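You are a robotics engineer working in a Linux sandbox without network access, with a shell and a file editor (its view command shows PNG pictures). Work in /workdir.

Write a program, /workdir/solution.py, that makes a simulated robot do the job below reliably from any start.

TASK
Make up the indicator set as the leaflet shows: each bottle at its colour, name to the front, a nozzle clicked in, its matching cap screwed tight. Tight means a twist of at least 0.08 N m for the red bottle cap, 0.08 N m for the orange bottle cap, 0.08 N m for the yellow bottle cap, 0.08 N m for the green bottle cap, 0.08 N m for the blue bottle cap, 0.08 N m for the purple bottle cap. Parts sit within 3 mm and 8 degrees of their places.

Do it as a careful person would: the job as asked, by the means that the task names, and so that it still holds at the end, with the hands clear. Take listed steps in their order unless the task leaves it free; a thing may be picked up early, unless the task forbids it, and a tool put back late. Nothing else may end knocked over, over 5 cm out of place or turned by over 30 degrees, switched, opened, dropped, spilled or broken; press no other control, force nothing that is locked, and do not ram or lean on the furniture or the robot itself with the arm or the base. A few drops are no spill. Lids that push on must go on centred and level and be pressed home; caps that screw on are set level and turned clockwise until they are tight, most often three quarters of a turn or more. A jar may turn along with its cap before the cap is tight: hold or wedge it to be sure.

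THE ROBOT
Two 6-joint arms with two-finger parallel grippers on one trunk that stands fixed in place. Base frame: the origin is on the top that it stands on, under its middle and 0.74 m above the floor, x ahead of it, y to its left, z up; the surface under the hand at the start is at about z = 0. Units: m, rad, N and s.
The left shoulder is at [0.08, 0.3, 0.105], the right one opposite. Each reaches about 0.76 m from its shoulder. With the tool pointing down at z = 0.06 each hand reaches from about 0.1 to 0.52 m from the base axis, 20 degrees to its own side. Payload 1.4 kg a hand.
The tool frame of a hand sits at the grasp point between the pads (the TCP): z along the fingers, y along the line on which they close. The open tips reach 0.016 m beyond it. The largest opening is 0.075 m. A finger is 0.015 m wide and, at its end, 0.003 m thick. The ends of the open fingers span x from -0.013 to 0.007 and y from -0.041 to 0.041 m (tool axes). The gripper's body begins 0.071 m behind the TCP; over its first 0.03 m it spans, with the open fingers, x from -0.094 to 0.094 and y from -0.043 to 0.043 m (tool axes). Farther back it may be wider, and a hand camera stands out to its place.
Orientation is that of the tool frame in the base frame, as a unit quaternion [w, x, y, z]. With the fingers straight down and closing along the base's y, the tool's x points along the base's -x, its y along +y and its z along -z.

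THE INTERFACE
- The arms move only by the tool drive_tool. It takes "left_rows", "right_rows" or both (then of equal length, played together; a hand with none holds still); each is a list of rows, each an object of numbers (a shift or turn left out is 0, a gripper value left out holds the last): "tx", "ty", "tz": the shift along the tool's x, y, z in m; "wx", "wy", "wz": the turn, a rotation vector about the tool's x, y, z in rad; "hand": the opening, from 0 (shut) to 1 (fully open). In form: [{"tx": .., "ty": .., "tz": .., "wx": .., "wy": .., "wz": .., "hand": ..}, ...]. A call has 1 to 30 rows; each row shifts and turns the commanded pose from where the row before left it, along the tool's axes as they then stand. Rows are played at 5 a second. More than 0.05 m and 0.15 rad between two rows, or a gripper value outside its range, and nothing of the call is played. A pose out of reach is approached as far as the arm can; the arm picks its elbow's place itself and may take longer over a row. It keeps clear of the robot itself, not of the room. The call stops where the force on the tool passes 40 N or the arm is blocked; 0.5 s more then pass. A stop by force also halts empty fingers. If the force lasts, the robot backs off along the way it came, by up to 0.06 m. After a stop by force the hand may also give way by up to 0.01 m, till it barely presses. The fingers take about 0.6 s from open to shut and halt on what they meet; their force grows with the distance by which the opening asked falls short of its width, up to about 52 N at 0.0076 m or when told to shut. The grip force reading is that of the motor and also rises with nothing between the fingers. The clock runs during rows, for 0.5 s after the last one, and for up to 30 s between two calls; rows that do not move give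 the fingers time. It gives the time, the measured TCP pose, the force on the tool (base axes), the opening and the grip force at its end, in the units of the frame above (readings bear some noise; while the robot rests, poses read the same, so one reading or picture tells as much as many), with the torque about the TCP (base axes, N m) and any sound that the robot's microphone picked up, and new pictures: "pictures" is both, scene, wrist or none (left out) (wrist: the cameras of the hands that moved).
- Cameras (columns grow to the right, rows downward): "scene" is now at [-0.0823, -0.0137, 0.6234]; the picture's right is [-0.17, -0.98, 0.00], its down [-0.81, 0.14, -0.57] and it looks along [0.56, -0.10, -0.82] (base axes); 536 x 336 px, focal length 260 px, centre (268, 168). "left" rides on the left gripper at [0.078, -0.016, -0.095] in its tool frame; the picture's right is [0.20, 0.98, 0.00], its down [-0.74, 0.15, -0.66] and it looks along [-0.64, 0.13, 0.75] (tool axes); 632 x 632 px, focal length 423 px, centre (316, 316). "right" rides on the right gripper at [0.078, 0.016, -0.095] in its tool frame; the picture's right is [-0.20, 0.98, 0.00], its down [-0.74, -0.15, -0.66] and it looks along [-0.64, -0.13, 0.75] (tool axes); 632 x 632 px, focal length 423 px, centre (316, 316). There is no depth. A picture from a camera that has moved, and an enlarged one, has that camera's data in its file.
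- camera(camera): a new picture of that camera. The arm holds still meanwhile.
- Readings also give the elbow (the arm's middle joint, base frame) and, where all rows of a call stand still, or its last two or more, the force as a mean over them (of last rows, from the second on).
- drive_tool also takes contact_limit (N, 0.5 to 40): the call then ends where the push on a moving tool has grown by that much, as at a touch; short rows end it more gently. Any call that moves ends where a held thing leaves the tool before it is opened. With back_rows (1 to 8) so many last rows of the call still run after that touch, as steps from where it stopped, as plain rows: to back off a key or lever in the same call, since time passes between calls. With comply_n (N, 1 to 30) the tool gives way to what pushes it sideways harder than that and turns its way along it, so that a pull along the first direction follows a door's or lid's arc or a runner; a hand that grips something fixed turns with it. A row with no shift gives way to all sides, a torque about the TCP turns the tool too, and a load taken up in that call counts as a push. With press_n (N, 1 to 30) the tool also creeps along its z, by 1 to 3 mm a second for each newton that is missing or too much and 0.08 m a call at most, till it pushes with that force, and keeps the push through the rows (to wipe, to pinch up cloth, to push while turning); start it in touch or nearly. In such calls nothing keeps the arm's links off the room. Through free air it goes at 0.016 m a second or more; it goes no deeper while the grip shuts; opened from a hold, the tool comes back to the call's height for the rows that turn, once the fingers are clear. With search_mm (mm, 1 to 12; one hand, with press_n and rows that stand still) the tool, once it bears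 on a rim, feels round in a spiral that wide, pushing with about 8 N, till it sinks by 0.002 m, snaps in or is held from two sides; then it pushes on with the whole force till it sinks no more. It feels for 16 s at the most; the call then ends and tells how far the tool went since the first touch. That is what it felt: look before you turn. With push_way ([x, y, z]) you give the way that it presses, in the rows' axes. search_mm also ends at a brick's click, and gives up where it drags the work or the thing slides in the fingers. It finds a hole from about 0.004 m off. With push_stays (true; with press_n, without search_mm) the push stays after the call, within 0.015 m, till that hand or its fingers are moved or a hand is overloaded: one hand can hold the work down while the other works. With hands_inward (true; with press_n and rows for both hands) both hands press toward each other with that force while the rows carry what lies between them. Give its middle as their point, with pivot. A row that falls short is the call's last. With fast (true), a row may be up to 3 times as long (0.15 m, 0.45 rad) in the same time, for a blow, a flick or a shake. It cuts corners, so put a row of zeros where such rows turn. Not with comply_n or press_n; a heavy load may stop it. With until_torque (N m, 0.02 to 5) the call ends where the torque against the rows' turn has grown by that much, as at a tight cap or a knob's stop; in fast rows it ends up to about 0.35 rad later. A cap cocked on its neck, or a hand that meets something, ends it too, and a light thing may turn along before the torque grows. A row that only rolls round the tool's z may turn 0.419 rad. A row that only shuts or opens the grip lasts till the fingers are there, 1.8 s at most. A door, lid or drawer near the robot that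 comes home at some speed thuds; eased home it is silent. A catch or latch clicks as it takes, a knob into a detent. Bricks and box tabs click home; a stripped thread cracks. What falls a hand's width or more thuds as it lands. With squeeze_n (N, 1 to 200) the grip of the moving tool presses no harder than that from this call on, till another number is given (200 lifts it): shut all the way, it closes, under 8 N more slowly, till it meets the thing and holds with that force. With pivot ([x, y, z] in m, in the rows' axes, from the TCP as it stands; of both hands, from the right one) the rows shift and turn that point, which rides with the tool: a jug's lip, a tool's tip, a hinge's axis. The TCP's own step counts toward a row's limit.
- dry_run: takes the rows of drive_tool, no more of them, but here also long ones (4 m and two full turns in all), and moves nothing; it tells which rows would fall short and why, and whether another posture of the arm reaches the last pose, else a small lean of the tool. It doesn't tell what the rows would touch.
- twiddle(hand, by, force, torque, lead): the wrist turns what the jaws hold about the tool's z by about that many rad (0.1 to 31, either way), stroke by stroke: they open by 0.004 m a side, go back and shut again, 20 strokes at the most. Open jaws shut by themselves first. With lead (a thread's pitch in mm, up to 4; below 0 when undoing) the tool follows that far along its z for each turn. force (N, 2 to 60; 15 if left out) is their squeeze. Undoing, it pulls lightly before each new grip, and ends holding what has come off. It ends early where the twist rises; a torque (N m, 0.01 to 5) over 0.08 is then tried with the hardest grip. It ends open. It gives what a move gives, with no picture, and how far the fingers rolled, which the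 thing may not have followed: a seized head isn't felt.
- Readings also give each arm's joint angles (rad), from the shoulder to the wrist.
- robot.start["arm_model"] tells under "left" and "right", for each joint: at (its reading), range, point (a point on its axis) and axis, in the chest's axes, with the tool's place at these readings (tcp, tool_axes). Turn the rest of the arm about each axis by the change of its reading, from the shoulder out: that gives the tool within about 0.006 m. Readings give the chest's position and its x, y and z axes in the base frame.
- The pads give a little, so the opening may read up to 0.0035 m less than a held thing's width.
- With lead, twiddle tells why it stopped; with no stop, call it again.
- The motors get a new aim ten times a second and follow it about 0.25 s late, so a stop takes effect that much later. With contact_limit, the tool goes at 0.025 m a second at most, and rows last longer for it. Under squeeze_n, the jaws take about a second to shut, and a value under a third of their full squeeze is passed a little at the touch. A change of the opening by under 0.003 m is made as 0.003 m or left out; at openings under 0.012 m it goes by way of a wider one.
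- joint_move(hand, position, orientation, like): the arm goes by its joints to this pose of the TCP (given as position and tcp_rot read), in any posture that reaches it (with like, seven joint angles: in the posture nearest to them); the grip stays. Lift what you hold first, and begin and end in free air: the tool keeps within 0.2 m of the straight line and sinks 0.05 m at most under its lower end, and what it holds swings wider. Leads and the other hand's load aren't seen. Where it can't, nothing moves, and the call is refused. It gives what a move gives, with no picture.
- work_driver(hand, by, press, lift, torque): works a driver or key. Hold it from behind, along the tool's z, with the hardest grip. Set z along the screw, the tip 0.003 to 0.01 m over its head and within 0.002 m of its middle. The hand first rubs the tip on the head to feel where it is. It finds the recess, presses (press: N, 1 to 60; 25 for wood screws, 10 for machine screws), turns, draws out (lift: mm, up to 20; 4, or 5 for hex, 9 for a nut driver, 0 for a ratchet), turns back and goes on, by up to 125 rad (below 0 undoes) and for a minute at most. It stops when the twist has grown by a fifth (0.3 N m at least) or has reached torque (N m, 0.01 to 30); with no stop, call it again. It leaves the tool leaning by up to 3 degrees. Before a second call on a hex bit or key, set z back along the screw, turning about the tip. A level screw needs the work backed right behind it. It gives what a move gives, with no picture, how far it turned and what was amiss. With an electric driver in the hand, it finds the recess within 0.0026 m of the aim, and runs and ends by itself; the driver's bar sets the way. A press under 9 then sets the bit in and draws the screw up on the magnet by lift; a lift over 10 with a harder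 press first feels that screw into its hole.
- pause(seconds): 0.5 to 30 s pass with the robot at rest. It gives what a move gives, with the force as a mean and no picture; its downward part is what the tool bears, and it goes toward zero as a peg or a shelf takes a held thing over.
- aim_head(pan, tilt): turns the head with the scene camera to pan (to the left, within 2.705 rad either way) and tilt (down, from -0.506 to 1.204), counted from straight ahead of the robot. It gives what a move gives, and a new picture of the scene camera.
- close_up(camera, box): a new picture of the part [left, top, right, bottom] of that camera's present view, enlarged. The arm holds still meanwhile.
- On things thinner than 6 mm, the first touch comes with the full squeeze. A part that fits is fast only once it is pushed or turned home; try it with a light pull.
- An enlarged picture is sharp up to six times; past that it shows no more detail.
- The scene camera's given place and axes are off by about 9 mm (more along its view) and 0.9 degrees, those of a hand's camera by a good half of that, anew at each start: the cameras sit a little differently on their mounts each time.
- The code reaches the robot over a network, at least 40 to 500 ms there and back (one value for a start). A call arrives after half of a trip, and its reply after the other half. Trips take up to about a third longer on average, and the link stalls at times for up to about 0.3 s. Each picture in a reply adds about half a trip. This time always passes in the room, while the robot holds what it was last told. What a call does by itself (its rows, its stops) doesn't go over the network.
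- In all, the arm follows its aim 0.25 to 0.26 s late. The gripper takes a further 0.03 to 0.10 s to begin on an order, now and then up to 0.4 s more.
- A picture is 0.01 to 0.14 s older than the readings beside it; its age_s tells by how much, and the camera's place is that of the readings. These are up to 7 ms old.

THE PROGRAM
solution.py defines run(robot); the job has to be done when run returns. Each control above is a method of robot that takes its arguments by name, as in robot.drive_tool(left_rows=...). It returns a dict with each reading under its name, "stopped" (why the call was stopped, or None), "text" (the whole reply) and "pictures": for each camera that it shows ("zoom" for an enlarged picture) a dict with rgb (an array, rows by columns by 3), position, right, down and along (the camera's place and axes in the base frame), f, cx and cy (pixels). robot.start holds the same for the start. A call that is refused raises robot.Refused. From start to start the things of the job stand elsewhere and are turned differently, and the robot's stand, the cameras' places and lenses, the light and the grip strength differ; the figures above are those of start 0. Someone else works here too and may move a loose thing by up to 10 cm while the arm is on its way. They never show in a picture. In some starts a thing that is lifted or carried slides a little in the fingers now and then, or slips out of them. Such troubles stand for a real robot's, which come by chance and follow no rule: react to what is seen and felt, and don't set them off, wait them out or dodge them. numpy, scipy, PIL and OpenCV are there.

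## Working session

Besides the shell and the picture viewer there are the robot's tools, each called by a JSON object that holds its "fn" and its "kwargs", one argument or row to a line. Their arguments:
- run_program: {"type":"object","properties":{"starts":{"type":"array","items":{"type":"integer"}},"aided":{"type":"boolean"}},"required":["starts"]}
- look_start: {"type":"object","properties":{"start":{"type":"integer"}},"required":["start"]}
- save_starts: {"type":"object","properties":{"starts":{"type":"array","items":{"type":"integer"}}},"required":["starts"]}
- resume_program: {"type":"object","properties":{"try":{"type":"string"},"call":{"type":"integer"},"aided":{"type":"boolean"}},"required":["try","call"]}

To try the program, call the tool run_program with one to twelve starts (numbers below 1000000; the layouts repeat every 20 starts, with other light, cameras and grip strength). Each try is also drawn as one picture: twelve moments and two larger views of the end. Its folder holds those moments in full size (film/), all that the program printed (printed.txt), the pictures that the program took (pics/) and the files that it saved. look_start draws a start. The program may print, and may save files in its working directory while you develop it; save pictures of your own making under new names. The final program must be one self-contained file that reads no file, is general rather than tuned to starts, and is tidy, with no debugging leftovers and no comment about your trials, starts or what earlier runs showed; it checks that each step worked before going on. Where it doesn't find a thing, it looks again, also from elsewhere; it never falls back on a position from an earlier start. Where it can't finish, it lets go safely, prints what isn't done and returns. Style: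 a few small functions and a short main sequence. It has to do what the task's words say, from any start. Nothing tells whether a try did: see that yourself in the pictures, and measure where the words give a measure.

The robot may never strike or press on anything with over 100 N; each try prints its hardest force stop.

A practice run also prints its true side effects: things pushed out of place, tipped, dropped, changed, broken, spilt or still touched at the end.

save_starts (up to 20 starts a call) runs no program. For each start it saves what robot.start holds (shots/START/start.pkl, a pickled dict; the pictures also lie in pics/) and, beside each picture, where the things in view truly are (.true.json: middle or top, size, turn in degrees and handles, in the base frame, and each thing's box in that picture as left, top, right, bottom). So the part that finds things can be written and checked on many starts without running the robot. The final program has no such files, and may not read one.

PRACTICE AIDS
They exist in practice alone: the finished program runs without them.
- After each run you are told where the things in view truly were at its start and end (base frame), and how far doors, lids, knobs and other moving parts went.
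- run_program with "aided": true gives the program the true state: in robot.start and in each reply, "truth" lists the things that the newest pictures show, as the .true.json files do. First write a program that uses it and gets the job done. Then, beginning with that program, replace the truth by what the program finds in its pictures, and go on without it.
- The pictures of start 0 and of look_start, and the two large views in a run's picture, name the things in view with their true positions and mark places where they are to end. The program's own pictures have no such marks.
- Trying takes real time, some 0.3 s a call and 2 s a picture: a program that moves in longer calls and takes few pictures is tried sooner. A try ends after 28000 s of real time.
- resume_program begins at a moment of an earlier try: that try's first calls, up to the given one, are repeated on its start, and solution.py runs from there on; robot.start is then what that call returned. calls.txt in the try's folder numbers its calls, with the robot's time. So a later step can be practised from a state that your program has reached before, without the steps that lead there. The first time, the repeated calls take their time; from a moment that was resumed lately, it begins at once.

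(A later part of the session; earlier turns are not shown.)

```bash
cd /workdir && cat src/c_vision.py src/d_room.py
```

```text
# ---------------------------------------------------------------- fitting outlines to pictures

def picture_pose(picture):
    T = shift(*picture["position"])
    T[:3, :3] = Rotation.from_matrix(np.array([picture[k] for k in ("right", "down", "along")]).T).as_matrix()
    return T


class View:
    """A picture with the pose of its camera, and a mask of what is open to view in it."""

    def __init__(self, picture, pose):
        self.rgb = np.asarray(picture["rgb"], np.float32)
        self.pose, self.f = pose, picture["f"]
        self.centre = np.array([picture["cx"], picture["cy"]]) - 0.5
        self.open = np.ones(self.rgb.shape[:2], np.float32)
        self.features = {}

    def project(self, points):
        p = (points - at(self.pose)) @ self.pose[:3, :3]
        return p[..., :2] / np.maximum(p[..., 2:], 1e-3) * self.f + self.centre

    def on_level(self, uv, z):
        """Where the rays through the pixels uv meet the height z."""
        ray = np.append((uv - self.centre) / self.f, np.ones(np.shape(uv)[:-1] + (1,)), -1) @ self.pose[:3, :3].T
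        return at(self.pose) + ray * (z - self.pose[2, 3]) / np.minimum(ray[..., 2:], -1e-3)

    def pixels_per_m(self, T):
        return self.f / max((at(T) - at(self.pose)) @ self.pose[:3, 2], 0.02)

    def without(self, bodies, margin=2):
        """This view with convex bodies, each given by its corners, masked out."""
        view = copy.copy(self)
        view.open = self.open.copy()
        for corners in bodies:
            ahead = corners[(corners - at(self.pose)) @ self.pose[:3, 2] > 0.02]
            if len(ahead):
                hull = cv2.convexHull(self.project(ahead).astype(np.int32))
                cv2.fillConvexPoly(view.open, hull, 0)
                cv2.polylines(view.open, [hull], True, 0, 2 * margin)
        return view

    def feature(self, name):
        """An image that is higher by about 1 on a piece with this feature than beside it."""
        if name not in self.features:
            self.features[name] = self.make_feature(name).astype(np.float32)
        return self.features[name]

    def make_feature(self, name):
        if "|" in name:
            return np.maximum(*map(self.feature, name.split("|")))
        smooth = cv2.GaussianBlur(self.rgb, (0, 0), 0.8)
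        if name == "hsv":
            return cv2.cvtColor(smooth, cv2.COLOR_RGB2HSV)
        if name in ("dark", "shaded"):
            return -np.log(smooth.min(2) + 8) / (0.4 if name == "dark" else 0.2)
        hue, saturation, value = np.moveaxis(self.feature("hsv"), -1, 0)
        if name == "light":
            return np.log(np.maximum(smooth.min(2), 40)) / 0.2
        if name == "paper":
            return cv2.morphologyEx(self.feature("light"), cv2.MORPH_CLOSE, np.ones((9, 9)))
        middle, spread = HUES[name.split()[-1]]
        match = np.exp(-(((hue - middle + 180) % 360 - 180) / spread) ** 4) * ramp(value * saturation, 8, 18)
        if name == "vivid orange":  # of the hue of the glass, which is duller
            return match * np.minimum(value * saturation / 40, 3)
        return match * (ramp(saturation, 0.15, 0.35) if name == "amber" else ramp(saturation, 0.25, 0.45))


def sample(image, uv):
    """Bilinear samples of an image at pixels uv (..., 2); zero outside it."""
    flat = np.clip(uv, -99, 9999).reshape(-1, 2).astype(np.float32)
    maps = np.pad(flat, ((0, -len(flat) % 256 + 256), (0, 0))).reshape(-1, 256, 2)
    values = cv2.remap(image, maps, None, cv2.INTER_LINEAR)
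    return values.reshape((-1,) + image.shape[2:])[:len(flat)].reshape(uv.shape[:-1] + image.shape[2:])


@dataclass
class Outline:
    points: np.ndarray  # in the thing's frame
    normals: np.ndarray  # outward, in the picture
    features: np.ndarray
    weights: np.ndarray


def outline(pieces, T, view, count=40):
    """Points along the visible outlines of a thing's pieces at the pose T."""
    eye = at(inv(T) @ view.pose)
    hulls = []
    for piece in pieces:
        if piece.normal is None or unit(eye - piece.corners.mean(0)) @ piece.normal > 0.1:
            uv = view.project(apply(T, piece.corners))
            order = cv2.convexHull(uv.astype(np.float32), returnPoints=False)[:, 0]
            order = np.append(order, order[0])
            step = np.diff(uv[order], axis=0)
            hulls.append((piece, order, uv[order], step, unit(step[:, ::-1] * [1, -1])))
    parts = [(np.zeros((0, 3)), np.zeros((0, 2)), np.zeros(0, object), np.zeros(0))]
    for piece, order, uv, step, normals in hulls:
        length = np.append(0, np.cumsum(np.linalg.norm(step, axis=1)))
        n = int(count * np.clip(np.ptp(piece.corners, axis=0).max() / 0.035, 0.6, 4))
        place = np.interp((np.arange(n) + 0.5) / n * length[-1], length, np.arange(len(length)))
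        i = np.minimum(place.astype(int), len(step) - 1)
        points = piece.corners[order[i]] + np.diff(piece.corners[order], axis=0)[i] * (place - i)[:, None]
        normal, keep = normals[i], np.ones(n, bool)
        features, weights = np.full(n, piece.rim or piece.feature, object), np.full(n, piece.weight)
        beyond = view.project(apply(T, points)) + normal * [[[1]], [[4]]]
        for other, _, other_uv, _, other_normals in hulls:
            if other is piece or other.normal is not None:
                continue
            inside, well_inside = ((beyond[:, :, None] - other_uv[:-1]) * other_normals).sum(3).max(2) < 0
            mine, its = piece.corners[:, 2].mean(), other.corners[:, 2].mean()
            if other.feature == piece.feature or (its - mine) * (eye[2] - (its + mine) / 2) > 0:
                keep &= ~inside
                continue
            keep &= well_inside | ~inside
            plainer = max(piece, other, key=lambda p: p.weight)
            features[inside], weights[inside] = plainer.feature, plainer.weight
            normal[inside] = normals[i][inside] * (1 if plainer is piece else -1)
        parts.append((points[keep], normal[keep], features[keep], weights[keep]))
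    return Outline(*map(np.concatenate, zip(*parts)))


def contrasts(view, line, uv, band):
    """How much more of each outline point's feature lies inside the pixels uv (points, n, 2) than outside,
    and whether both sides are open to view. A shaded thing may be lighter or darker than what is behind it."""
    sides = uv + band * np.array([-1, 1])[:, None, None, None] * line.normals[:, None]
    contrast = np.zeros(uv.shape[:-1], np.float32)
    for name in set(line.features):
        inner, outer = sample(view.feature(name), sides[:, line.features == name])
        contrast[line.features == name] = abs(inner - outer) if name == "shaded" else inner - outer
    return np.clip(contrast, -0.3, 1), (sample(view.open, sides) > 0.99).all(0)


def support(view, line, T, shifts, band):
    """How well the picture shows the outline at T moved by each of the shifts: up to 1."""
    contrast, shown = contrasts(view, line, view.project(apply(T, line.points)[:, None] + shifts), band)
    weight = line.weights[:, None] * shown
    return (contrast * weight).sum(0) / np.maximum(weight.sum(0), 0.6 * line.weights.sum() + 1e-6)


def find_edges(view, line, T, reach):
    """The edge within reach pixels of each outline point: its pixel, and whether it is found or hidden."""
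    uv = view.project(apply(T, line.points))
    steps = np.arange(-reach - 2, reach + 2.1, 0.5)
    track = uv[:, None] + line.normals[:, None] * steps[:, None]
    along = line.normals[:, None, ::-1] * [1, -1]
    colours = sum(sample(view.rgb, track + k * along) for k in (-1, 0, 1)) / 3
    slope = np.linalg.norm(np.gradient(cv2.GaussianBlur(colours, (5, 1), 0), axis=1), axis=2)
    contrast, shown = contrasts(view, line, track, 2)
    contrast = contrast.clip(0) * shown * (abs(steps) <= reach)
    peak = (slope >= np.roll(slope, 1, 1)) & (slope >= np.roll(slope, -1, 1))
    best = (np.sqrt(slope) * peak * contrast / (1 + (steps / reach) ** 2)).argmax(1).clip(1, len(steps) - 2)
    rows = np.arange(len(uv))
    a, b, c = (slope[rows, best + k] for k in (-1, 0, 1))
    offset = steps[best] + 0.5 * np.clip((c - a) / (2 * (2 * b - a - c) + 1e-6), -1, 1)
    hidden = ~shown[:, len(steps) // 2]
    return uv + line.normals * offset[:, None], (contrast[rows, best] > 0.25) & ~hidden, hidden


@dataclass
class Fit:
    pose: np.ndarray
    score: float  # the share of the visible outline that lies on an edge
    shown: float  # the share of the outline that is visible
    information: np.ndarray = None


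def fit(pieces, T, views, freedom, reach=4 * MM, tracer=outline):
    """Refine the pose T on the views' edges. The columns of freedom are its likely twists."""
    x = np.zeros(freedom.shape[1])
    for narrowing in (1, 0.7, 0.45, 0.3, 0.15, 0.1):
        pose, found = T @ twist(freedom @ x), []
        for view in views:
            line = tracer(pieces, pose, view)
            pixels = float(np.clip(np.ceil(reach * narrowing * view.pixels_per_m(pose)), 2, 40))
            if len(line.points):
                found.append((view, line, *find_edges(view, line, pose, pixels), pixels))
        if not found:
            return Fit(T, 0, 0)
        weights = np.concatenate([line.weights * ok for _, line, _, ok, _, _ in found])
        scale = np.concatenate([np.full(len(ok), max(pixels / 4, 0.6)) for _, _, _, ok, _, pixels in found])

        def misses(x):
            moved = T @ twist(freedom @ x)
            return np.concatenate([((view.project(apply(moved, line.points)) - edges) * line.normals).sum(1)
                                   for view, line, edges, *_ in found])

        for _ in range(3):
            miss = misses(x)
            J = np.array([misses(x + 1e-3 * e) - miss for e in np.eye(len(x))]).T / 1e-3
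            w = weights / (1 + (miss / scale) ** 2) ** 2 / (3 * scale) ** 2
            information = J.T @ (J * w[:, None])
            x = x - np.linalg.solve(information + np.eye(len(x)), J.T @ (miss * w) + x)
    everything = np.concatenate([line.weights for _, line, *_ in found])
    visible = everything[~np.concatenate([hidden for *_, hidden, _ in found])].sum()
    score = weights[abs(misses(x)) < max(1.5, 0.6 * MM * views[0].pixels_per_m(pose))].sum() / max(visible, 1)
    return Fit(T @ twist(freedom @ x), score, visible / everything.sum(), information)


def spread(shifts, turns):
    """A freedom with these deviations along (mm) and about (degrees) a thing's own axes."""
    return np.diag(np.r_[np.broadcast_to(shifts, 3) * MM, np.broadcast_to(turns, 3) * DEG])


def spread_in(frame, T, shifts, turns):
    """A freedom for the pose T with deviations along and about the axes of another frame, about its origin."""
    F = inv(T) @ frame
    R = F[:3, :3]
    return np.block([[R, np.cross(at(F), R.T).T], [np.zeros((3, 3)), R]]) @ spread(shifts, turns)


def search(pieces, poses, view, radius, step):
    """The best supported of the poses, each slid over the table within the radius, and its support."""
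    grid = np.arange(-radius, radius + 1e-6, step)
    shifts = np.array([(x, y, 0) for x in grid for y in grid])
    best = (-1, poses[0])
    for T in poses:
        line = outline(pieces, T, view, 20)
        if len(line.points):
            scores = support(view, line, T, shifts, max(1.5, 0.8 * step * view.pixels_per_m(T)))
            if scores.max() > best[0]:
                best = (scores.max(), shift(*shifts[scores.argmax()]) @ T)
    return best[::-1]


def finger_outline(opening, T, view):
    """The long edges that the fingers show to their own hand's camera."""
    points, normals = [], []
    for s, (i, n) in itertools.product((1, -1), [(0, 24), (1, 8), (3, 3), (4, 14), (5, 14)]):
        ends = (FINGER_EDGE[i:i + 2] + Y * opening / 2) * [1, s, 1]
        points.append(np.linspace(*ends, n + 4)[2:-2])
        a, b = view.project(apply(T, ends))
        normals.append(np.tile(unit(b - a)[::-1] * [s, -s], (n, 1)))
    points = np.vstack(points)
    return Outline(points, np.vstack(normals), np.full(len(points), "dark"), np.ones(len(points)))


def nominal_mount(side):
    """The pose of a hand's camera in its tool frame, as built."""
    s = SIDE[side]
    right, along = unit(np.array([0.2027 * s, 0.9792, 0])), unit(np.array([-0.643, 0.1331 * s, 0.7542]))
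    T = shift(0.078, -0.016 * s, -0.0955)
    T[:3, :3] = np.array([right, np.cross(along, right), along]).T
    return T


def fit_mount(side, pictures, opening):
    """Where a hand's camera really sits, from the fingers in its pictures."""
    views = [View(picture, nominal_mount(side)) for picture in pictures]
    line, middle = finger_outline(opening, np.eye(4), views[0]), np.zeros(3)
    for step in (3 * MM, 1.5 * MM, 0.7 * MM):
        shifts = middle + np.array(list(itertools.product(range(-7, 8), repeat=3))) * step
        middle = shifts[sum(support(v, line, np.eye(4), shifts, step * 3000) for v in views).argmax()]
    T = shift(*middle)
    found = fit(opening, T, views, spread_in(nominal_mount(side), T, 5, 0.4), 3 * MM, finger_outline)
    return Fit(inv(found.pose) @ nominal_mount(side), found.score, found.shown)



# ---------------------------------------------------------------- the room that things and arms take

# Upright prisms as x range, y range, z range and corner radius in mm. The tops that the fingers work on
# lie a little low. The rack is screwed to the middle of its bench, so it also carries the bench's bounds.
PRISMS = {"bottle": [(-16, 16, -16, 16, 0, 58, 5), (-9, 9, -9, 9, 0, 70, 9)],
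          "nozzle": [(-8, 8, -8, 8, 0, 16, 8), (-4, 4, -4, 4, 0, 31, 4)],
          "cap": [(-13, 13, -13, 13, 0, 27, 13), (-11, 11, -11, 11, 0, 40, 11)],
          "block": [(-20, 20, -135, 135, 0, 11, 0)],
          "leaflet": [(-12, 150, -220, 220, -100, 305, 0)],
          "rack": [(-48, 26, -190, 190, 0, 21, 0), (-999, 999, 575, 999, 0, 999, 0),
                   (-999, 999, -999, -640, 0, 999, 0), (450, 999, -999, 999, 0, 999, 0)],
          "pole": [(-55, 55, -55, 55, 0, 700, 55)],
          "arm foot": [(-45, 45, -45, 45, 0, 140, 45), (-48, 48, -112, 112, 0, 38, 0)],
          "parked arm": [(-60, 340, -80, 80, 125, 500, 50)]}
PART_BALLS = {"bottle": [(0, 0, 17, 19), (0, 0, 42, 20), (0, 0, 67, 11)],
              "nozzle": [(0, 0, 5, 5), (0, 0, 12, 8), (0, 0, 26, 4)],
              "cap": [(0, 0, 12, 13), (0, 0, 30, 10)]}
FINGER_BALLS = np.array([(x, r, z, r) for z, r, low, n in [(14.7, 1.3, -5, 2), (5, 2, -13, 3), (-6, 3, -20, 3),
                                                           (-18, 4.5, -27, 4), (-32, 7.5, -34, 4), (-52, 12, -43, 3)]
                         for x in np.linspace(low, 6 - z / 20 - r, n)]) * MM
BODY_BALLS = np.array([(x, y, -86, 19) for x in (-80, -50, -20, 5) for y in (-33, 0, 33)]
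                      + [(-86, y, -62, 13) for y in (-32, -11, 11, 32)] + [(-62, y, -60, 13) for y in (-32, 32)]
                      + [(40, 0, -118, 25), (-44, 0, -130, 42), (-44, 0, -170, 42)]) * MM


def balls_at(T, balls):
    """Balls (n, 4) as centre and radius, moved to the poses T."""
    centres = apply(T, balls[:, :3])
    return np.concatenate([centres, np.broadcast_to(balls[:, 3:], centres.shape[:-1] + (1,))], -1)


def hand_balls(side, opening):
    fingers = FINGER_BALLS + [0, opening / 2, 0, 0]
    camera = [0.08, -0.016 * SIDE[side], -0.1, 0.028]
    return np.vstack([fingers, fingers * [1, -1, 1, 1], BODY_BALLS, camera])


def link_balls(shoulder, elbow, wrist):
    upper = [(0, 0, 0.185, 0.045), (0, 0, UPPER_ARM, 0.06)]
    fore = [(0, 0, z, 0.042) for z in (0.08, 0.14, 0.2)]
    joints = [(0, 0, 0, 0.045), (-0.057, 0, 0.078, 0.046), (0.01, 0, 0.065, 0.045)]
    return np.concatenate([balls_at(frame, np.array(balls))
                           for frame, balls in ((shoulder, upper), (elbow, fore), (wrist, joints))], -2)


def clearance(balls, obstacles, enough=0.05, table=True):
    """The least gap between each set of balls (..., n, 4) and the obstacles, given as kind and pose."""
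    flat = balls.reshape(-1, 4)
    gaps = np.minimum(flat[:, 2] - flat[:, 3] + (3 * MM if table else enough), enough)
    low, high = (np.ascontiguousarray((flat[:, :3] + s * (flat[:, 3:] + enough)).T) for s in (-1, 1))
    for kind, pose in obstacles:
        for prism in PRISMS[kind]:
            ends = apply(pose, box(prism[0:2], prism[2:4], prism[4:6]))
            near = np.flatnonzero(((low < ends.max(0)[:, None]) & (high > ends.min(0)[:, None])).all(0))
            bounds, corner = np.reshape(prism[:6], (3, 2)) * MM, prism[6] * MM
            out = abs(apply(inv(pose), flat[near, :3]) - bounds.mean(1)) - np.ptp(bounds, axis=1) / 2
            aside = np.linalg.norm(np.maximum(out[:, :2] + corner, 0), axis=1) - corner
            gap = np.hypot(np.maximum(aside, 0), np.maximum(out[:, 2], 0)) - flat[near, 3]
            gaps[near] = np.minimum(gaps[near], gap)
    return gaps.reshape(balls.shape[:-1]).min(-1)
```

```bash
cd /workdir && cat src/e_arm.py
```

```text
# ---------------------------------------------------------------- the arms

class Failure(Exception):
    """A step has not worked out."""


class NoWay(Failure):
    """A move is not possible; nothing has moved."""


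RANDOM = np.random.default_rng(0)
OPEN = 0.075
PARKED = np.array([0, -0.1, 1.6, 1.45, 0, 0])
CRUISE = BOTTLE_TOP + 0.012
YAW_PLAY = 0.14 * DEG
# What the readings miss: each joint's zero, the foot's pose, the joints' give per m of lever, the wrist's play.
USUAL_ERRORS = np.r_[np.zeros(10), -0.5 * DEG, 0, [0.028] * 4, [0.15 * DEG] * 2]
ERROR_SPREAD = np.r_[[2.5 * DEG] * 6, 0.015, 0.015, 0.006, [0.4 * DEG] * 3, [0.005] * 4, [0.1 * DEG] * 2]


def sag(side, q, errors):
    """How far the arm's weight turns each joint beyond its reading."""
    *links, hand, _ = arm_frames(side, q)
    middle = at(hand @ shift(0.001, 0, 0.06))
    axes = [F[..., :3, 1] for F in links] + [(hand @ turn(2, -q[..., 5]))[..., :3, 0]]
    levers = np.stack([(np.cross(Z, middle - at(F)) * a).sum(-1) for F, a in zip(links + [hand], axes)], -1)
    angles = np.zeros(q.shape)
    angles[..., 1:5] = errors[12:16] * levers
    angles[..., 3:5] += errors[16:] * np.tanh(levers[..., 2:] / 0.003)
    return angles


def true_frames(side, q, errors):
    q = q + errors[:6]
    return [twist(errors[6:12]) @ F for F in arm_frames(side, q + sag(side, q, errors))]


def grown(balls):
    """The corners of cubes round the balls (n, 4)."""
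    return balls[:, None, :3] + balls[:, None, 3:] * box([-1, 1], [-1, 1], [-1, 1]) / MM


class Arm:
    """One arm: where its tool truly is, what it holds, and its moves."""

    def __init__(self, bench, side):
        self.bench, self.side = bench, side
        self.errors, self.sightings, self.correction = USUAL_ERRORS, [], np.eye(4)
        self.mount = nominal_mount(side)
        self.q, self.play = np.zeros(6), 0.0
        self.load, self.hold = None, None  # the part in the fingers, and its pose in the tool frame
        self.shut = False
        self.shunned = []  # postures in which a step has failed

    def take_readings(self, reply):
        self.reading = shift(*reply[self.side + "_position"])
        self.reading[:3, :3] = Rotation.from_quat(np.roll(reply[self.side + "_tcp_rot"], -1)).as_matrix()
        before, self.q = self.q, inverse(self.side, self.reading)
        self.play = np.clip(self.play + self.q[0] - before[0], -YAW_PLAY, YAW_PLAY)
        self.opening = reply[self.side + "_gripper_width"]
        if self.load:
            self.load.pose = self.tool @ self.hold

    @property
    def joints(self):
        return self.q - self.play * np.eye(6)[0]

    @property
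    def tool(self):
        return self.correction @ true_frames(self.side, self.joints, self.errors)[-1]

    @property
    def doubt(self):
        """How far the tool may be from where it is taken to be."""
        return max(0.045 * 0.6 ** len(self.sightings), 0.003)

    def joints_for(self, T):
        q = inverse(self.side, inv(twist(self.errors[6:12])) @ T)
        return q - self.errors[:6] - sag(self.side, q, self.errors)

    def calibrate(self, tool, covariance):
        """Refit the arm's errors, now that the tool is seen to be at this pose."""
        noise = covariance + spread(0.4, 0.2) ** 2
        self.sightings.append((self.joints, tool, np.linalg.cholesky(inv(noise)).T))
        qs, tools, weights = map(np.array, zip(*self.sightings))

        def misses(x):
            model = true_frames(self.side, qs, USUAL_ERRORS + ERROR_SPREAD * x)[-1]
            return np.r_[(weights @ untwist(inv(tools) @ model)[..., None]).ravel(), x]

        x = least_squares(misses, (self.errors - USUAL_ERRORS) / ERROR_SPREAD, loss="soft_l1", f_scale=2).x
        self.errors, self.correction = USUAL_ERRORS + ERROR_SPREAD * x, np.eye(4)
        self.correction = tool @ inv(self.tool)
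        if self.load:
            self.load.pose = tool @ self.hold

    def balls(self, q, opening, laden=False):
        *links, _, tool = true_frames(self.side, q, self.errors)
        balls = [balls_at(tool, hand_balls(self.side, opening)), link_balls(*links)]
        if laden and self.load:
            balls.append(balls_at(tool @ self.hold, np.array(PART_BALLS[self.load.kind]) * MM))
        return np.concatenate(balls, -2)

    def bodies(self):
        """What this arm hides from the other cameras."""
        hand = box([-98, 105], [-55, 55], [-150, -60]), box([-60, 12], [-55, 55], [-60, 18])
        links = grown(link_balls(*true_frames(self.side, self.q, self.errors)[:3]))
        foot = apply(arm_base(self.side), box([-50, 50], [-50, 50], [0, 140]))
        return [apply(self.tool, part) for part in hand] + [np.vstack([foot, links[0]]), *links]

    def drive(self, poses, opening=None, **options):
        """Play the rows that take the tool, as it is read, through the poses."""
        poses = np.concatenate([[self.reading], poses])
        steps = untwist(inv(poses[:-1]) @ poses[1:]).round(6).tolist()
        rows = [dict(zip(("tx", "ty", "tz", "wx", "wy", "wz"), step)) for step in steps]
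        if opening is not None and not self.load:
            rows[0]["hand"], self.shut = min(opening / OPEN, 1), opening == 0
        reply = self.bench.call("drive_tool", **{self.side + "_rows": rows}, **options)
        if self.load and self.opening < 2 * MM:
            part, self.load = self.load, None
            part.lose()
            raise Failure(f"the {part} has slipped out of the fingers")
        return reply

    def rest(self, rows=1, **options):
        return self.drive([self.reading] * rows, **options)

    def swing(self, goal, opening=None):
        """Move the joints evenly to the goal."""
        rows = np.inf
        while rows > 30:
            path = forward(self.side, np.linspace(self.q, goal, 21))
            steps = np.linalg.norm(untwist(inv(path[:-1]) @ path[1:]).reshape(-1, 2, 3), axis=2)
            rows = int(20 * (steps / [0.04, 0.14]).max()) + 1
            reply = self.drive(forward(self.side, np.linspace(self.q, goal, rows + 1)[1:31]), opening)
            if reply["stopped"] or "robot's body" in reply["text"]:
                raise Failure(f"the {self.side} arm was stopped on its way")

    def reading_for(self, T):
        """What is read with the tool at the true pose T."""
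        q = self.q + self.joints_for(T) - self.joints_for(self.tool)
        return forward(self.side, q) if np.isfinite(q).all() else self.reading @ inv(self.tool) @ T

    def slide(self, T, speed=0.1, **options):
        """Move the tool straight to the true pose T."""
        d = untwist(inv(self.reading) @ self.reading_for(T))
        rows = min(int(max(np.linalg.norm(d[:3]) / (0.2 * speed), np.linalg.norm(d[3:]) / 0.1)) + 1, 30)
        return self.drive([self.reading @ twist(d * (k + 1) / rows) for k in range(rows)], **options)

    def settle(self, T, tolerance):
        """Bring the tool to T against the joints' friction, but not against what may be in the way."""
        told = at(self.tool)
        for _ in range(6):
            miss, off = untwist(inv(self.tool) @ T), at(T) - at(self.tool)
            there = np.linalg.norm(off * [1, 1, 0.6]) < tolerance and np.linalg.norm(miss[3:]) < 1.2 * DEG
            if there or np.linalg.norm(told - at(self.tool)) > 0.009:
                return
            told = told + 0.85 * off
            self.slide(self.tool @ twist(0.85 * miss))

    def pressing(self, force):
        """The options of a call that pushes straight down with this force."""
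        way = unit(at(inv(self.reading) @ self.reading_for(shift(z=-0.005) @ self.tool)))
        return dict(press_n=force, push_way=way.round(4).tolist())

    def own_gaps(self, q, opening):
        """For each posture, the gap between the hand and its own upper arm."""
        shoulder, *_, tool = arm_frames(self.side, q)
        hand = balls_at(inv(shoulder) @ tool, hand_balls(self.side, opening + 0.024))
        return (np.minimum(np.linalg.norm(np.minimum(hand[..., :3], [1, 1, 0]), axis=-1) - 0.02,
                           np.linalg.norm(hand[..., :3], axis=-1) - 0.034) - hand[..., 3]).min(-1)

    def gaps(self, q, opening, obstacles, enough=0.05, laden=False):
        return np.minimum(clearance(self.balls(q, opening, laden), obstacles, enough), self.own_gaps(q, opening))

    def is_clear(self, route, opening, obstacles, margin, height):
        """Whether a route of postures keeps its distance, and stays above the height away from its ends."""
        path = np.vstack([np.linspace(a, b, int(abs(b - a).max() / 0.04) + 2) for a, b in zip(route, route[1:])])
        balls = self.balls(path, opening, laden=True)
        lowest, place = (balls[..., 2] - balls[..., 3]).min(1), balls[:, 0, :2]
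        floor = np.min([lowest[i] - 0.008 + 0.7 * np.linalg.norm(place - place[i], axis=1) for i in (0, -1)], 0)
        if (lowest < np.minimum(floor, height)).any():
            return False
        gaps = self.gaps(path, opening, obstacles, laden=True)
        return gaps.min() > min(margin, gaps[0] - MM, gaps[-1] - MM)

    def routes(self, goal, count=700):
        """Routes to the goal by way of higher postures, the shortest first."""
        ends = np.array([self.q, goal])
        high = np.where([1, 0, 0, 0, 0, 1], ends, PARKED + [0, 0, -0.25, 0, 0, 0])
        high = high + (high[::-1] - high) * RANDOM.uniform(0, 1, (count, 2, 6)) ** 3
        vias = ends + (high - ends) * RANDOM.uniform(0, 1, (count, 2, 1)) ** 1.5
        scatter = RANDOM.normal(0, 0.05, vias.shape) * RANDOM.choice([1, 1, 5], (count, 1, 1))
        vias = np.clip(vias + scatter, JOINT_LOW + 0.05, JOINT_HIGH - 0.05)
        routes = [ends] + [np.insert(ends, 1, via if k % 3 == 2 else via[k % 3], 0) for k, via in enumerate(vias)]
        return sorted(routes, key=lambda r: np.linalg.norm(np.diff(r, axis=0), axis=1).sum() + 0.3 * len(r))

    def travel(self, goal, opening=None):
        """Go to the posture goal through free air, once the other arm is parked."""
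        for other in self.bench.arms:
            if other is not self and goal is not PARKED:
                other.park()
        obstacles, width = self.bench.obstacles(self), max(self.opening, opening or 0)
        standards = [(0.01, CRUISE), (0.005, 0.03)][:2 if self.load else 1]
        route = next((route for margin, height in standards for route in self.routes(goal)
                      if self.is_clear(route, width, obstacles, margin + self.doubt, height)), None)
        if route is None:
            raise NoWay(f"there is no clear way for the {self.side} arm")
        self.correction = np.eye(4)
        for posture in route[1:]:
            self.swing(posture, opening)

    def park(self):
        if abs(self.q - PARKED).max() > 0.1:
            self.travel(PARKED)

    def effort(self, tools, opening, obstacles, margin):
        """How awkward each of the tool poses is; infinite out of reach or within the margin of anything."""
        cost = np.full(tools.shape[:-2], np.inf)
        slant = np.pi - lean(tools)
        possible = (slant < 63 * DEG) & (abs(tools[..., 2, 1]) < 0.12)
        q = self.joints_for(tools[possible])
        room, gaps, crowding = joint_room(q), np.zeros(len(q)), np.zeros(len(q))
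        reserve = min(margin, 0.008)
        reached = (room > 0.02 + 6 * reserve) & (q[:, 2] > JOINT_LOW[2] + 35 * reserve)
        gaps[reached] = self.gaps(q[reached], opening, obstacles, margin + 0.012)
        folded = (gaps > margin) & (q[:, 2] > 2)
        crowding[folded] = np.maximum(0.024 - self.own_gaps(q[folded], opening), 0)
        terms = slant[possible] * (0.7 + slant[possible]) + 3 * np.maximum(0.2 - room, 0) + 0.1 * abs(q[:, 5]) \
            + 0.4 * q[:, 1] + 3 * np.maximum(0.9 - q[:, 2], 0) + 60 * (margin + 0.012 - gaps) + 100 * crowding \
            + sum(ramp(-np.linalg.norm(q - posture, axis=1), -0.6, -0.3) for posture in self.shunned)
        cost[possible] = np.where(gaps > margin, terms, np.inf)
        return cost

    def look(self):
        """A view from this hand's camera; where it shows the rack, the arm is calibrated on it."""
        picture = self.rest(pictures="wrist")["pictures"][self.side]
        hidden = [apply(self.tool, piece.corners) for piece in finger_pieces(self.opening)]
        hidden.append(apply(self.tool, box([-100, 16], [-55, 55], [-100, -63])))
        hidden += [body for arm in self.bench.arms if arm is not self for body in arm.bodies()]
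        view = View(picture, self.tool @ self.mount).without(hidden, 4)
        self.bench.sight_rack(self, view)
        view.pose = self.tool @ self.mount
        return view

    def viewpoints(self, point, distances=(0.22, 0.26, 0.3)):
        """Tool poses from which the camera sees the point past the fingers, with their costs."""
        bearing, slant, distance = np.reshape(np.meshgrid(np.arange(24) * 15 * DEG, np.arange(-1, 4) * 10 * DEG,
                                                          distances), (3, -1))
        aimed = at(self.mount) + distance[:, None] * [-np.sin(28 * DEG), 0, np.cos(28 * DEG)]
        tools = shift(*point) @ turn(2, bearing) @ turn(1, -slant) @ DOWN @ shift(*-aimed.T)
        cost = self.effort(tools, OPEN, self.bench.obstacles(self), 0.012 + self.doubt)
        return tools, np.where(at(tools)[:, 2] > CRUISE + 0.025 + self.doubt, cost, np.inf)
```

```bash
cd /workdir && cat src/f_bench.py src/g_look.py
```

```text
# ---------------------------------------------------------------- the bench and the things on it

@dataclass(eq=False)
class Thing:
    kind: str
    colour: str = None
    pose: np.ndarray = None  # None while its place is not known
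    last_seen: np.ndarray = None
    sharpness: float = 0.0  # pixels per m in the picture that gave the pose
    placed: bool = False  # at its place in the set
    done: bool = False  # and there for good: clicked in or screwed tight
    tries: int = 0
    turned: float = 0.0  # how far a cap has been screwed on
    searched: bool = False  # looked for everywhere in vain
    faces: np.ndarray = field(default_factory=lambda: np.zeros(4))  # the evidence for a bottle's name on each

    def __str__(self):
        return " ".join(filter(None, (self.colour, self.kind)))

    @property
    def may_have_fallen(self):
        return self.kind in WIDTH and self.last_seen is not None

    def lose(self):
        if self.pose is not None:
            self.last_seen, self.pose, self.searched = at(self.pose) * [1, 1, 0], None, False
        self.placed = self.done = False

    def weigh_faces(self, evidence):
        """Take in more evidence for a bottle's name on each face, and turn its pose to suit the likeliest."""
        faces = 0.7 * self.faces + evidence
        self.pose, self.faces = self.pose @ turn(2, faces.argmax() * np.pi / 2), np.roll(faces, -faces.argmax())

    def pieces(self, sunk=False):
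        return shape(self.kind, self.colour)[sunk and self.kind in ("bottle", "nozzle"):]

    def bodies(self):
        if self.kind == "rack":
            return [apply(self.pose, box([-50, 28], [-198, 198], [0, 22]))]
        return [apply(self.pose, piece.corners) for piece in self.pieces()]

    def middle(self, pose=None):
        return at((self.pose if pose is None else pose) @ shift(z=HEIGHT.get(self.kind, 0) / 2))


def standing(T):
    return lean(T) < 45 * DEG


def is_sunk(T):
    """Whether a part at T stands in a hole."""
    return bool(standing(T) and T[2, 3] > 2 * MM)


def lying(kind, x, y, bearing):
    """The pose of a part on its side, with its middle over (x, y)."""
    return shift(x, y, WIDTH[kind] / 2) @ turn(2, bearing) @ turn(1, np.pi / 2) @ shift(z=-HEIGHT[kind] / 2)


def attitudes(thing):
    """The poses in which a thing may rest round the origin, in groups: upright, on its side, upside down."""
    bearings = np.arange(0, 360, {"block": 4, "bottle": 15}.get(thing.kind, 20)) * DEG
    groups = [turn(2, bearings[:{"block": 45, "bottle": 6}.get(thing.kind, 1)])]
    if thing.kind in WIDTH:
        groups.append(lying(thing.kind, 0, 0, bearings))
    if thing.kind == "cap" and thing.may_have_fallen:
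        groups.append(shift(z=[HEIGHT["cap"]]) @ DOWN)
    return groups


def blobs(view, thing):
    """The points of the table over which the view shows a patch of the thing's colour, the plainest first."""
    image = view.feature(max(thing.pieces(), key=lambda piece: piece.weight).feature)
    if thing.kind == "nozzle":
        size = int(0.03 * view.f / view.pose[2, 3]) | 1
        image = cv2.morphologyEx(image, cv2.MORPH_TOPHAT, np.ones((size, size))) / 2
    mask = cv2.morphologyEx(((image > 0.5) * view.open).astype(np.uint8), cv2.MORPH_OPEN, np.ones((3, 3)))
    _, labels, stats, centres = cv2.connectedComponentsWithStats(mask)
    points = view.on_level(centres[1:], min(HEIGHT.get(thing.kind, 0.03) / 2, 0.035))
    areas = stats[1:, 4] * (np.linalg.norm(points - at(view.pose), axis=1) / view.f) ** 2
    strengths = np.bincount(labels.ravel(), image.ravel())[1:] / stats[1:, 4]
    least = {"block": 2000, "nozzle": 60}.get(thing.kind, 150) * MM ** 2
    return [points[i] for i in np.argsort(-np.minimum(areas, 3 * least) * strengths)
            if areas[i] > least and view.pixels_per_m(shift(*points[i])) > 800]


def on_faces(view, T, heights):
    """For each face of a bottle at T, the pixels at these heights (mm) that the view shows well."""
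    for F in T @ turn(2, np.arange(4) * np.pi / 2):
        points = apply(F, box([-16], np.linspace(-9, 9, 7), heights))
        facing = unit(at(view.pose) - points.mean(0)) @ -F[:3, 0]
        uv = view.project(points)
        yield uv[(sample(view.open, uv) > 0.99) & (facing > max(0.2, 300 / view.pixels_per_m(F)))]


def read_faces(view, T):
    """For each face of a bottle at T: above 0 where the view shows the name on it, below where it shows none."""
    pale = [sample(view.feature("hsv"), uv)[:, 1] < 0.33 for uv in on_faces(view, T, np.linspace(28, 43, 6))]
    return np.array([np.clip((p.mean() - 0.35) / 0.3, -1, 1) * len(p) / 42 if len(p) > 20 else 0 for p in pale])


def wears(view, T, colour):
    """Whether a bottle at T shows a sleeve of this colour."""
    uv = np.vstack(list(on_faces(view, T, [21, 23, 30, 36, 42, 48])))
    vivid = sample(view.feature("hsv"), uv)[:, 1] > 0.33
    return vivid.sum() > 4 and sample(view.feature(colour), uv[vivid]).mean() > 0.5


class Bench:
    """The robot, and what is known of the things before it."""

    def __init__(self, robot):
        self.robot = robot
        self.arms = [Arm(self, side) for side in SIDE]
        for arm in self.arms:
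            arm.take_readings(robot.start)
        self.rack, self.leaflet, self.block = Thing("rack", done=True), Thing("leaflet"), Thing("block")
        self.bottles = [Thing("bottle", colour) for colour in COLOURS]
        self.caps = [Thing("cap", colour) for colour in COLOURS]
        self.nozzles = [Thing("nozzle") for _ in COLOURS]
        self.parts = self.bottles + self.caps + self.nozzles
        self.things = [self.rack, self.leaflet, self.block] + self.parts
        self.overview, self.head_correction = robot.start["pictures"]["scene"], np.eye(4)
        self.block_shift = np.zeros(3)  # how far the robot has slid the block
        self.clicks = 0

    def call(self, control, **arguments):
        try:
            reply = getattr(self.robot, control)(**arguments)
        except self.robot.Refused as refusal:
            raise Failure(f"the robot refused a call: {refusal}") from refusal
        if "left_position" in reply:
            for arm in self.arms:
                arm.take_readings(reply)
        self.clicks += any(sound in str(reply.get("heard")) for sound in ("snap", "click"))
        return reply

    def loose(self):
        held = [arm.load for arm in self.arms]
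        return [thing for thing in [self.block] + self.parts if not thing.placed and thing not in held]

    def obstacles(self, arm, besides=None):
        held = [other.load for other in self.arms]
        return [(t.kind, t.pose) for t in self.things if t.pose is not None and t is not besides and t not in held] \
            + [("pole", np.eye(4))] + [("arm foot", arm_base(side)) for side in SIDE] \
            + [("parked arm", arm_base(other.side)) for other in self.arms if arm not in (other, None)]

    def place(self, kind, i):
        """Where a part is to end, at the rack's i-th colour."""
        return self.rack.pose @ shift(0, (2.5 - i) * SOCKET_PITCH, SOCKET_FLOOR + SEAT[kind])

    def seats(self, kind):
        """The poses in which a loose part may sit in a hole or on a neck."""
        free = [i for i in range(6) if kind in WIDTH and self.bottles[i].placed != (kind == "bottle")]
        seats = [self.place(kind, i) @ shift(z=RESTING[kind]) for i in free]
        if kind == "nozzle" and self.block.pose is not None:
            seats[:0] = self.block.pose @ shift(0, (2.5 - np.arange(6)) * HOLE_PITCH, BLOCK_TOP - STEM)
        return seats

    def on_bench(self, point):
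        x, y, _ = at(inv(self.rack.pose) @ shift(*point))
        return point[0] > 0.03 and x < 0.45 and abs(y) < 0.6

    def tops(self, point, reach=0.0):
        """The heights of the tops within reach of a point: the table's, the block's, the rack's."""
        ball = np.array([[*point[:2], 0, 0]])
        return [0] + [top for slab, top in ((self.block, BLOCK_TOP), (self.rack, RACK_TOP)) if slab.pose is not None
                      and clearance(ball, [(slab.kind, slab.pose)], table=False) <= reach]

    def head_view(self, picture):
        view = View(picture, picture_pose(picture) @ self.head_correction)
        return view.without([body for arm in self.arms for body in arm.bodies()])

    def view_of(self, thing, T, view):
        """The view without what stands before this thing at T."""
        eye, middle = at(view.pose), thing.middle(T)
        far = np.linalg.norm(middle - eye) - 0.006 if thing.kind in WIDTH else np.inf
        before = [part for part in self.parts if part.pose is not None and np.linalg.norm(part.middle() - eye) < far]
        ahead = np.array([[[*middle[:2], 0, 0]], [[*(middle + 5 * MM * unit(eye - middle))[:2], 0, 0]]])
        for slab in (self.rack, self.block):
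            if slab.pose is not None and T[2, 3] < 0.02:
                gaps = clearance(ahead, [(slab.kind, slab.pose)], 0.1, table=False)
                before += [slab] * int(0 < gaps[1] < gaps[0])
        return view.without([body for other in before if other is not thing for body in other.bodies()])

    def sight_rack(self, arm, view):
        """Calibrate an arm on the rack, if its camera's view shows enough of it."""
        pieces, T, doubt, tool = self.rack.pieces(), self.rack.pose, arm.doubt, arm.tool
        view = self.view_of(self.rack, T, view)
        tags = view.project(apply(T, np.array([piece.corners.mean(0) for piece in pieces[:6]])))
        if sample(view.open, tags).sum() < 1.5 or view.pixels_per_m(T) < 900:
            return
        shifts, turns = doubt / MM / 2, doubt / MM / 8
        if doubt > 0.004:
            poses = [T @ turn(2, a * turns * DEG) @ shift(z=z * doubt) for a in np.linspace(-1.5, 1.5, 7)
                     for z in (-0.4, 0, 0.4)]
            T, _ = search(pieces[:6], poses, view, doubt * 1.3, 0.004)
            T = fit(pieces[:6], T, [view], spread_in(tool, T, 8, 4), 8 * MM).pose
            shifts, turns = 8, 4
        found = fit(pieces, T, [view], spread_in(tool, T, shifts, turns), 3 * MM)
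        if found.score > 0.55 and found.shown > 0.12:
            S = spread(shifts, turns)
            arm.calibrate(self.rack.pose @ inv(found.pose) @ tool, S @ inv(found.information + np.eye(6)) @ S)

    def trace(self, thing, view, poses, radius):
        """Fit a thing that rests in one of the poses, within the radius. The camera's height may be off."""
        view, pieces = self.view_of(thing, poses[0], view), thing.pieces(is_sunk(poses[0]))
        step = np.clip(radius / 5, 1.5 * MM, 3 * MM if thing.kind == "nozzle" else 5 * MM)
        T, _ = search(pieces, poses, view, radius, step)
        middle = thing.middle(T)
        sight = (middle - at(view.pose)) / (middle - at(view.pose))[2]
        if view.pixels_per_m(T) > 1800:
            T, _ = search(pieces, shift(*np.outer(sight, [0, -0.005, 0.005])) @ T, view, 1.5 * step, step / 2)
        frame = shift(*thing.middle(T)) @ turn(2, heading(T[:3, 2]))
        found = fit(pieces, T, [view], spread_in(frame, T, [5, 5, 3], [0, 0, 12]), 1.5 * step)
        if thing.may_have_fallen and thing.kind != "nozzle" and abs(T[2, 2]) < 0.7 and found.score < 0.85:
            propped = fit(pieces, found.pose, [view], spread_in(frame, found.pose, [5, 5, 5], [0, 15, 12]), 8 * MM)
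            found = propped if propped.score > found.score + 0.12 else found
        found.pose = shift(*sight * (middle - thing.middle(found.pose))[2]) @ found.pose
        return found

    def note(self, thing, view, found):
        """Take over a fitted pose, unless a much sharper picture has given nearly the same."""
        sharpness = view.pixels_per_m(found.pose) * found.shown
        moved = np.inf if thing.pose is None else apart(thing.pose, found.pose)
        if moved > 0.02:
            thing.faces = np.zeros(4)
        if moved > 0.008 or sharpness > 0.7 * thing.sharpness:
            thing.pose, thing.sharpness = found.pose, sharpness
        if thing.kind == "bottle":
            thing.weigh_faces(read_faces(self.view_of(thing, found.pose, view), found.pose))
        for other in self.loose():
            if other.pose is not None and other is not thing and self.block not in (thing, other) \
                    and np.linalg.norm((other.middle() - thing.middle())[:2]) < WIDTH[thing.kind] * 0.75:
                other.lose()

    def confirm(self, thing, view):
        """Whether the view shows the thing at its place. One that plainly is not there is lost."""
        if thing.pose is None or view.pixels_per_m(thing.pose) < 800 \
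                or not sample(view.open, view.project(np.vstack(thing.bodies() + [thing.middle()]))).any():
            return False
        if thing is self.block:  # its long edges would leave a search free to slide it
            found = fit(thing.pieces(), thing.pose, [self.view_of(thing, thing.pose, view)],
                        spread([4, 4, 0], [0, 0, 2]), 8 * MM)
        else:
            found = self.trace(thing, view, [thing.pose], 0.012)
        if found.score > 0.7 - 0.22 * found.shown and found.shown > 0.4:
            self.note(thing, view, found)
            return True
        if found.score < 0.35 and found.shown > 0.8 and view.pixels_per_m(thing.pose) > 0.6 * thing.sharpness:
            thing.lose()
        return False

    def spots(self, thing, view, known):
        """The points of the table over which the view shows the thing's colour, clear of the known things.
        For a part that may have fallen, the tops of the rack and the block are looked over as well."""
        covers = [[body for t in known for body in t.bodies()]]
        if thing.may_have_fallen:
            covers.append([body for t in known if t not in (self.rack, self.block) for body in t.bodies()]
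                          + [apply(self.rack.pose, tag.corners) for tag in self.rack.pieces()[:6]])
        spots = []
        for cover in covers:
            spots += [spot for spot in blobs(view.without(cover, 5), thing) if self.on_bench(spot)
                      and (thing.pose is None or np.linalg.norm(spot - thing.middle()) < 0.15)
                      and all(np.linalg.norm(spot - other) > 0.005 for other in spots)][:4]
        return spots

    def fits_at(self, thing, view, spot):
        """Fits of a part that is seen over a spot of the table, in each attitude and on each top it may rest on."""
        radius, sight = 0.024 if thing.kind == "bottle" else 0.012, spot - at(view.pose)
        for top in (0, BLOCK_TOP, RACK_TOP)[:3 if thing.may_have_fallen else 1]:
            point = spot + sight * top / sight[2]
            for poses in attitudes(thing) * (top in self.tops(point, radius + 0.008)):
                found = self.trace(thing, view, shift(*point[:2], top) @ poses, radius)
                under, near = (self.tops(thing.middle(found.pose), reach) for reach in (0, 0.008))
                if thing.kind == "nozzle" and thing.may_have_fallen and RACK_TOP in near and found.score < 0.88:
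                    continue  # the rack is white, too
                if top in near and top >= max(under):
                    yield found

    def block_fits_at(self, view, spot):
        """The fit of the block that is seen over a spot. Its long edges leave it free to slide: an end has to show."""
        found = self.trace(self.block, view, shift(*spot[:2]) @ attitudes(self.block)[0], 0.05)
        found = self.trace(self.block, view, found.pose @ shift(y=np.arange(-0.12, 0.121, 0.008)), 0.005)
        ends = view.project(apply(found.pose, box([-10, 0, 10], [-140, 140], [16])))
        return [found] * bool(sample(self.view_of(self.block, found.pose, view).open, ends).sum() > 1.5)

    def detect(self, thing, view):
        """Look for a thing wherever the view shows nothing known that is as large as it."""
        def is_free(T):
            return all(t.kind != thing.kind or np.linalg.norm(t.middle() - thing.middle(T)) > 0.013 for t in known)

        def is_sound(found):
            return found.score > (0.8 if thing.kind == "cap" else 0.68) and found.shown > 0.45 \
                and found.score * found.shown > 0.42 and is_free(found.pose) \
                and (thing.kind != "bottle" or wears(view, found.pose, thing.colour))

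        def merit(found):  # what lies low is the likelier
            return found.score + 0.3 * found.shown - 2 * found.pose[2, 3]

        known = [t for t in self.things if t is not thing and t.pose is not None
                 and (t.placed or WIDTH.get(t.kind, 1) >= WIDTH.get(thing.kind, 1))]
        seated = ([self.trace(thing, view, [T], 0.004)] for T in self.seats(thing.kind)
                  if is_free(T) and view.pixels_per_m(T) > 800)
        loose = (self.block_fits_at(view, spot) if thing is self.block else self.fits_at(thing, view, spot)
                 for spot in self.spots(thing, view, known))
        for fits in itertools.chain(seated, loose):
            found = max(filter(is_sound, fits), key=merit, default=None)
            if found:
                thing.lose()
                self.note(thing, view, found)
                return True
        return False

    def observe(self, view):
        """Bring the loose things' places up to date. Gives those that the view shows."""
        seen = [thing for thing in self.loose() if self.confirm(thing, view)]
        for thing in self.loose():
            if thing not in seen and (thing.pose is None or thing.kind != "nozzle"):
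                if self.detect(thing, view):
                    seen.append(thing)
                elif thing.kind == "nozzle":
                    break
        return [thing for thing in seen if thing.pose is not None]


# ---------------------------------------------------------------- looking round

def look_from(arm, tools, costs):
    """Look from the cheapest of the tool poses that the arm can get to."""
    for i in np.argsort(costs)[:4]:
        if np.isfinite(costs[i]):
            with suppress(NoWay):
                arm.travel(arm.joints_for(tools[i]), OPEN)
                return arm.look()
    raise NoWay(f"the {arm.side} arm finds no place to look from")


def look_at(bench, point, liking=lambda eyes: RANDOM.uniform(0, 0.6, len(eyes))):
    """Look at a point with the better placed hand; liking rates the ways from the point to the camera."""
    offers = []
    for arm in bench.arms:
        tools, costs = arm.viewpoints(point)
        eyes = at(tools @ arm.mount) - point
        way = np.linalg.norm(arm.joints_for(tools) - arm.q, axis=1)
        costs = costs + 3 * np.linalg.norm(eyes, axis=1) + 0.2 * np.nan_to_num(way) - liking(unit(eyes))
        offers.append((arm, tools, costs + RANDOM.uniform(0, 0.1, len(costs))))
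    return look_from(*min(offers, key=lambda offer: offer[2].min()))


def zoom_on(bench, corners):
    """An enlarged view of the scene camera that takes in the corners; None if they are out of its picture."""
    for arm in bench.arms:
        arm.park()
    size = np.array(bench.overview["rgb"].shape[1::-1])
    uv = View(bench.overview, picture_pose(bench.overview) @ bench.head_correction).project(corners)
    low, high = np.clip(uv.min(0), 0, size).astype(int), np.clip(uv.max(0), 0, size).astype(int)
    if (high - low).min() > 20:
        reply = bench.call("close_up", camera="scene", box=[*low.tolist(), *high.tolist()])
        return bench.head_view(reply["pictures"]["zoom"])


def views_of_bench(bench, likely_place):
    """Views over the whole bench, nearest to the likely place first: from the head, then twice from the hands."""
    def nearest_first(xs, ys):
        spots = [at(bench.rack.pose @ shift(x, y)) for x in xs for y in ys]
        while spots:
            yield spots.pop(np.argmin([np.linalg.norm(spot - likely_place()) for spot in spots]))

    for spot in nearest_first((-0.08, 0.13), (-0.3, 0, 0.3)):
        view = zoom_on(bench, spot + box([-130, 130], [-175, 175], [0, 60]))
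        if view:
            yield view
    for _ in range(2):
        for spot in nearest_first((-0.1, 0.04, 0.18), np.arange(-0.45, 0.46, 0.15)):
            with suppress(NoWay):
                yield look_at(bench, spot)


def survey(bench):
    """Look round until the places of all loose things are known, or there is nowhere left to look."""
    def missing():
        return [thing for thing in bench.loose() if thing.pose is None and not thing.searched]

    def likely_place():
        thing = missing()[0]
        side = {"bottle": 0.35, "cap": -0.4}.get(thing.kind, 0)
        return at(bench.rack.pose @ shift(0.05, side)) if thing.last_seen is None else thing.last_seen

    for _ in range(2):
        if missing() and missing()[0].last_seen is not None:
            with suppress(NoWay):
                bench.observe(look_at(bench, likely_place()))
    views = views_of_bench(bench, likely_place)
    while missing() and (view := next(views, None)):
        bench.observe(view)
    for thing in missing():
        thing.searched = True


def find_rack(bench):
    """Find the rack with the scene camera, turning the head if need be, and correct that camera's pose on it."""
    pieces = bench.rack.pieces()
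    for pan in (0, 0.35, -0.35, None):
        view = View(bench.overview, picture_pose(bench.overview))
        T, _ = search(pieces[:6], [shift(0.25, -0.05) @ turn(2, a * DEG) for a in range(-8, 9, 4)], view, 0.22, 0.007)
        T = fit(pieces[:6], T, [view], spread([10, 10, 0], [0, 0, 3]), 10 * MM).pose
        found = fit(pieces, T, [view], spread_in(view.pose, T, 6, 0.6), 4 * MM)
        if found.score > 0.6:
            bench.rack.pose, bench.head_correction = T, inv(view.pose) @ T @ inv(found.pose) @ view.pose
            return
        if pan is not None:
            bench.overview = bench.call("aim_head", pan=pan, tilt=0.95)["pictures"]["scene"]
    raise Failure("the rack is not to be seen")


def find_leaflet(bench):
    view, pieces = bench.head_view(bench.overview), bench.leaflet.pieces()
    poses = [bench.rack.pose @ shift(0.2, y) @ turn(2, a * DEG) @ LEAFLET_LEAN
             for a in range(-20, 21, 4) for y in (-0.1, 0.1)]
    T, _ = search(pieces, poses, view, 0.13, 0.008)
    bench.leaflet.pose = fit(pieces, T, [view], spread_in(shift(*at(T)), T, [10, 10, 2], [0, 0.3, 3]), 10 * MM).pose


def find_mount(arm):
    """Raise an arm to its parked posture, and learn where its camera sits from the fingers in its pictures."""
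    pictures = [arm.bench.robot.start["pictures"][arm.side]]
    arm.swing(np.minimum(arm.q + [0, -0.1, 0, 0.1, 0, 0], JOINT_HIGH - 0.05))
    for roll in (0, 0.8, -0.8):
        arm.swing(PARKED + [0, 0, 0, 0, 0, roll], OPEN)
        pictures.append(arm.rest(pictures="wrist")["pictures"][arm.side])
        found = fit_mount(arm.side, pictures[-2:], arm.opening)
        if found.score > 0.6:
            arm.mount = found.pose
            return
    raise Failure(f"the {arm.side} hand's camera does not see its fingers")


def calibrate(bench, arm):
    """Learn what an arm's readings miss, from views of the rack."""
    near = min((at(bench.place("bottle", i)) for i in range(1, 5)), key=lambda p: abs(p[1] - 0.08 * SIDE[arm.side]))
    for roll, slant, along in [(0, 10, 0), (50, 0, 0), (95, 15, 0), (10, 30, 0.1), (-50, 0, 0), (-95, 15, 0.03),
                               (-20, 0, 0.05), (30, 20, 0), (0, 0, 0), (-40, 20, 0), (70, 10, 0.05)]:
        tools, costs = arm.viewpoints(near - [0.02, along * SIDE[arm.side], -0.02])
        off = abs(arm.joints_for(tools)[:, 5] - roll * DEG) + abs(np.pi - lean(tools) - slant * DEG)
        with suppress(NoWay):
            look_from(arm, tools, 0.3 * costs + np.nan_to_num(off))
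        if len(arm.sightings) >= 7:
            break
    if len(arm.sightings) < 4:
        raise Failure(f"the {arm.side} hand's camera does not see the rack well enough")


def get_ready(bench):
    find_rack(bench)
    find_leaflet(bench)
    for arm in bench.arms:
        find_mount(arm)
    for view in itertools.islice(views_of_bench(bench, lambda: at(bench.rack.pose)), 6):
        bench.observe(view)
    for arm in bench.arms[::-1]:
        calibrate(bench, arm)
```

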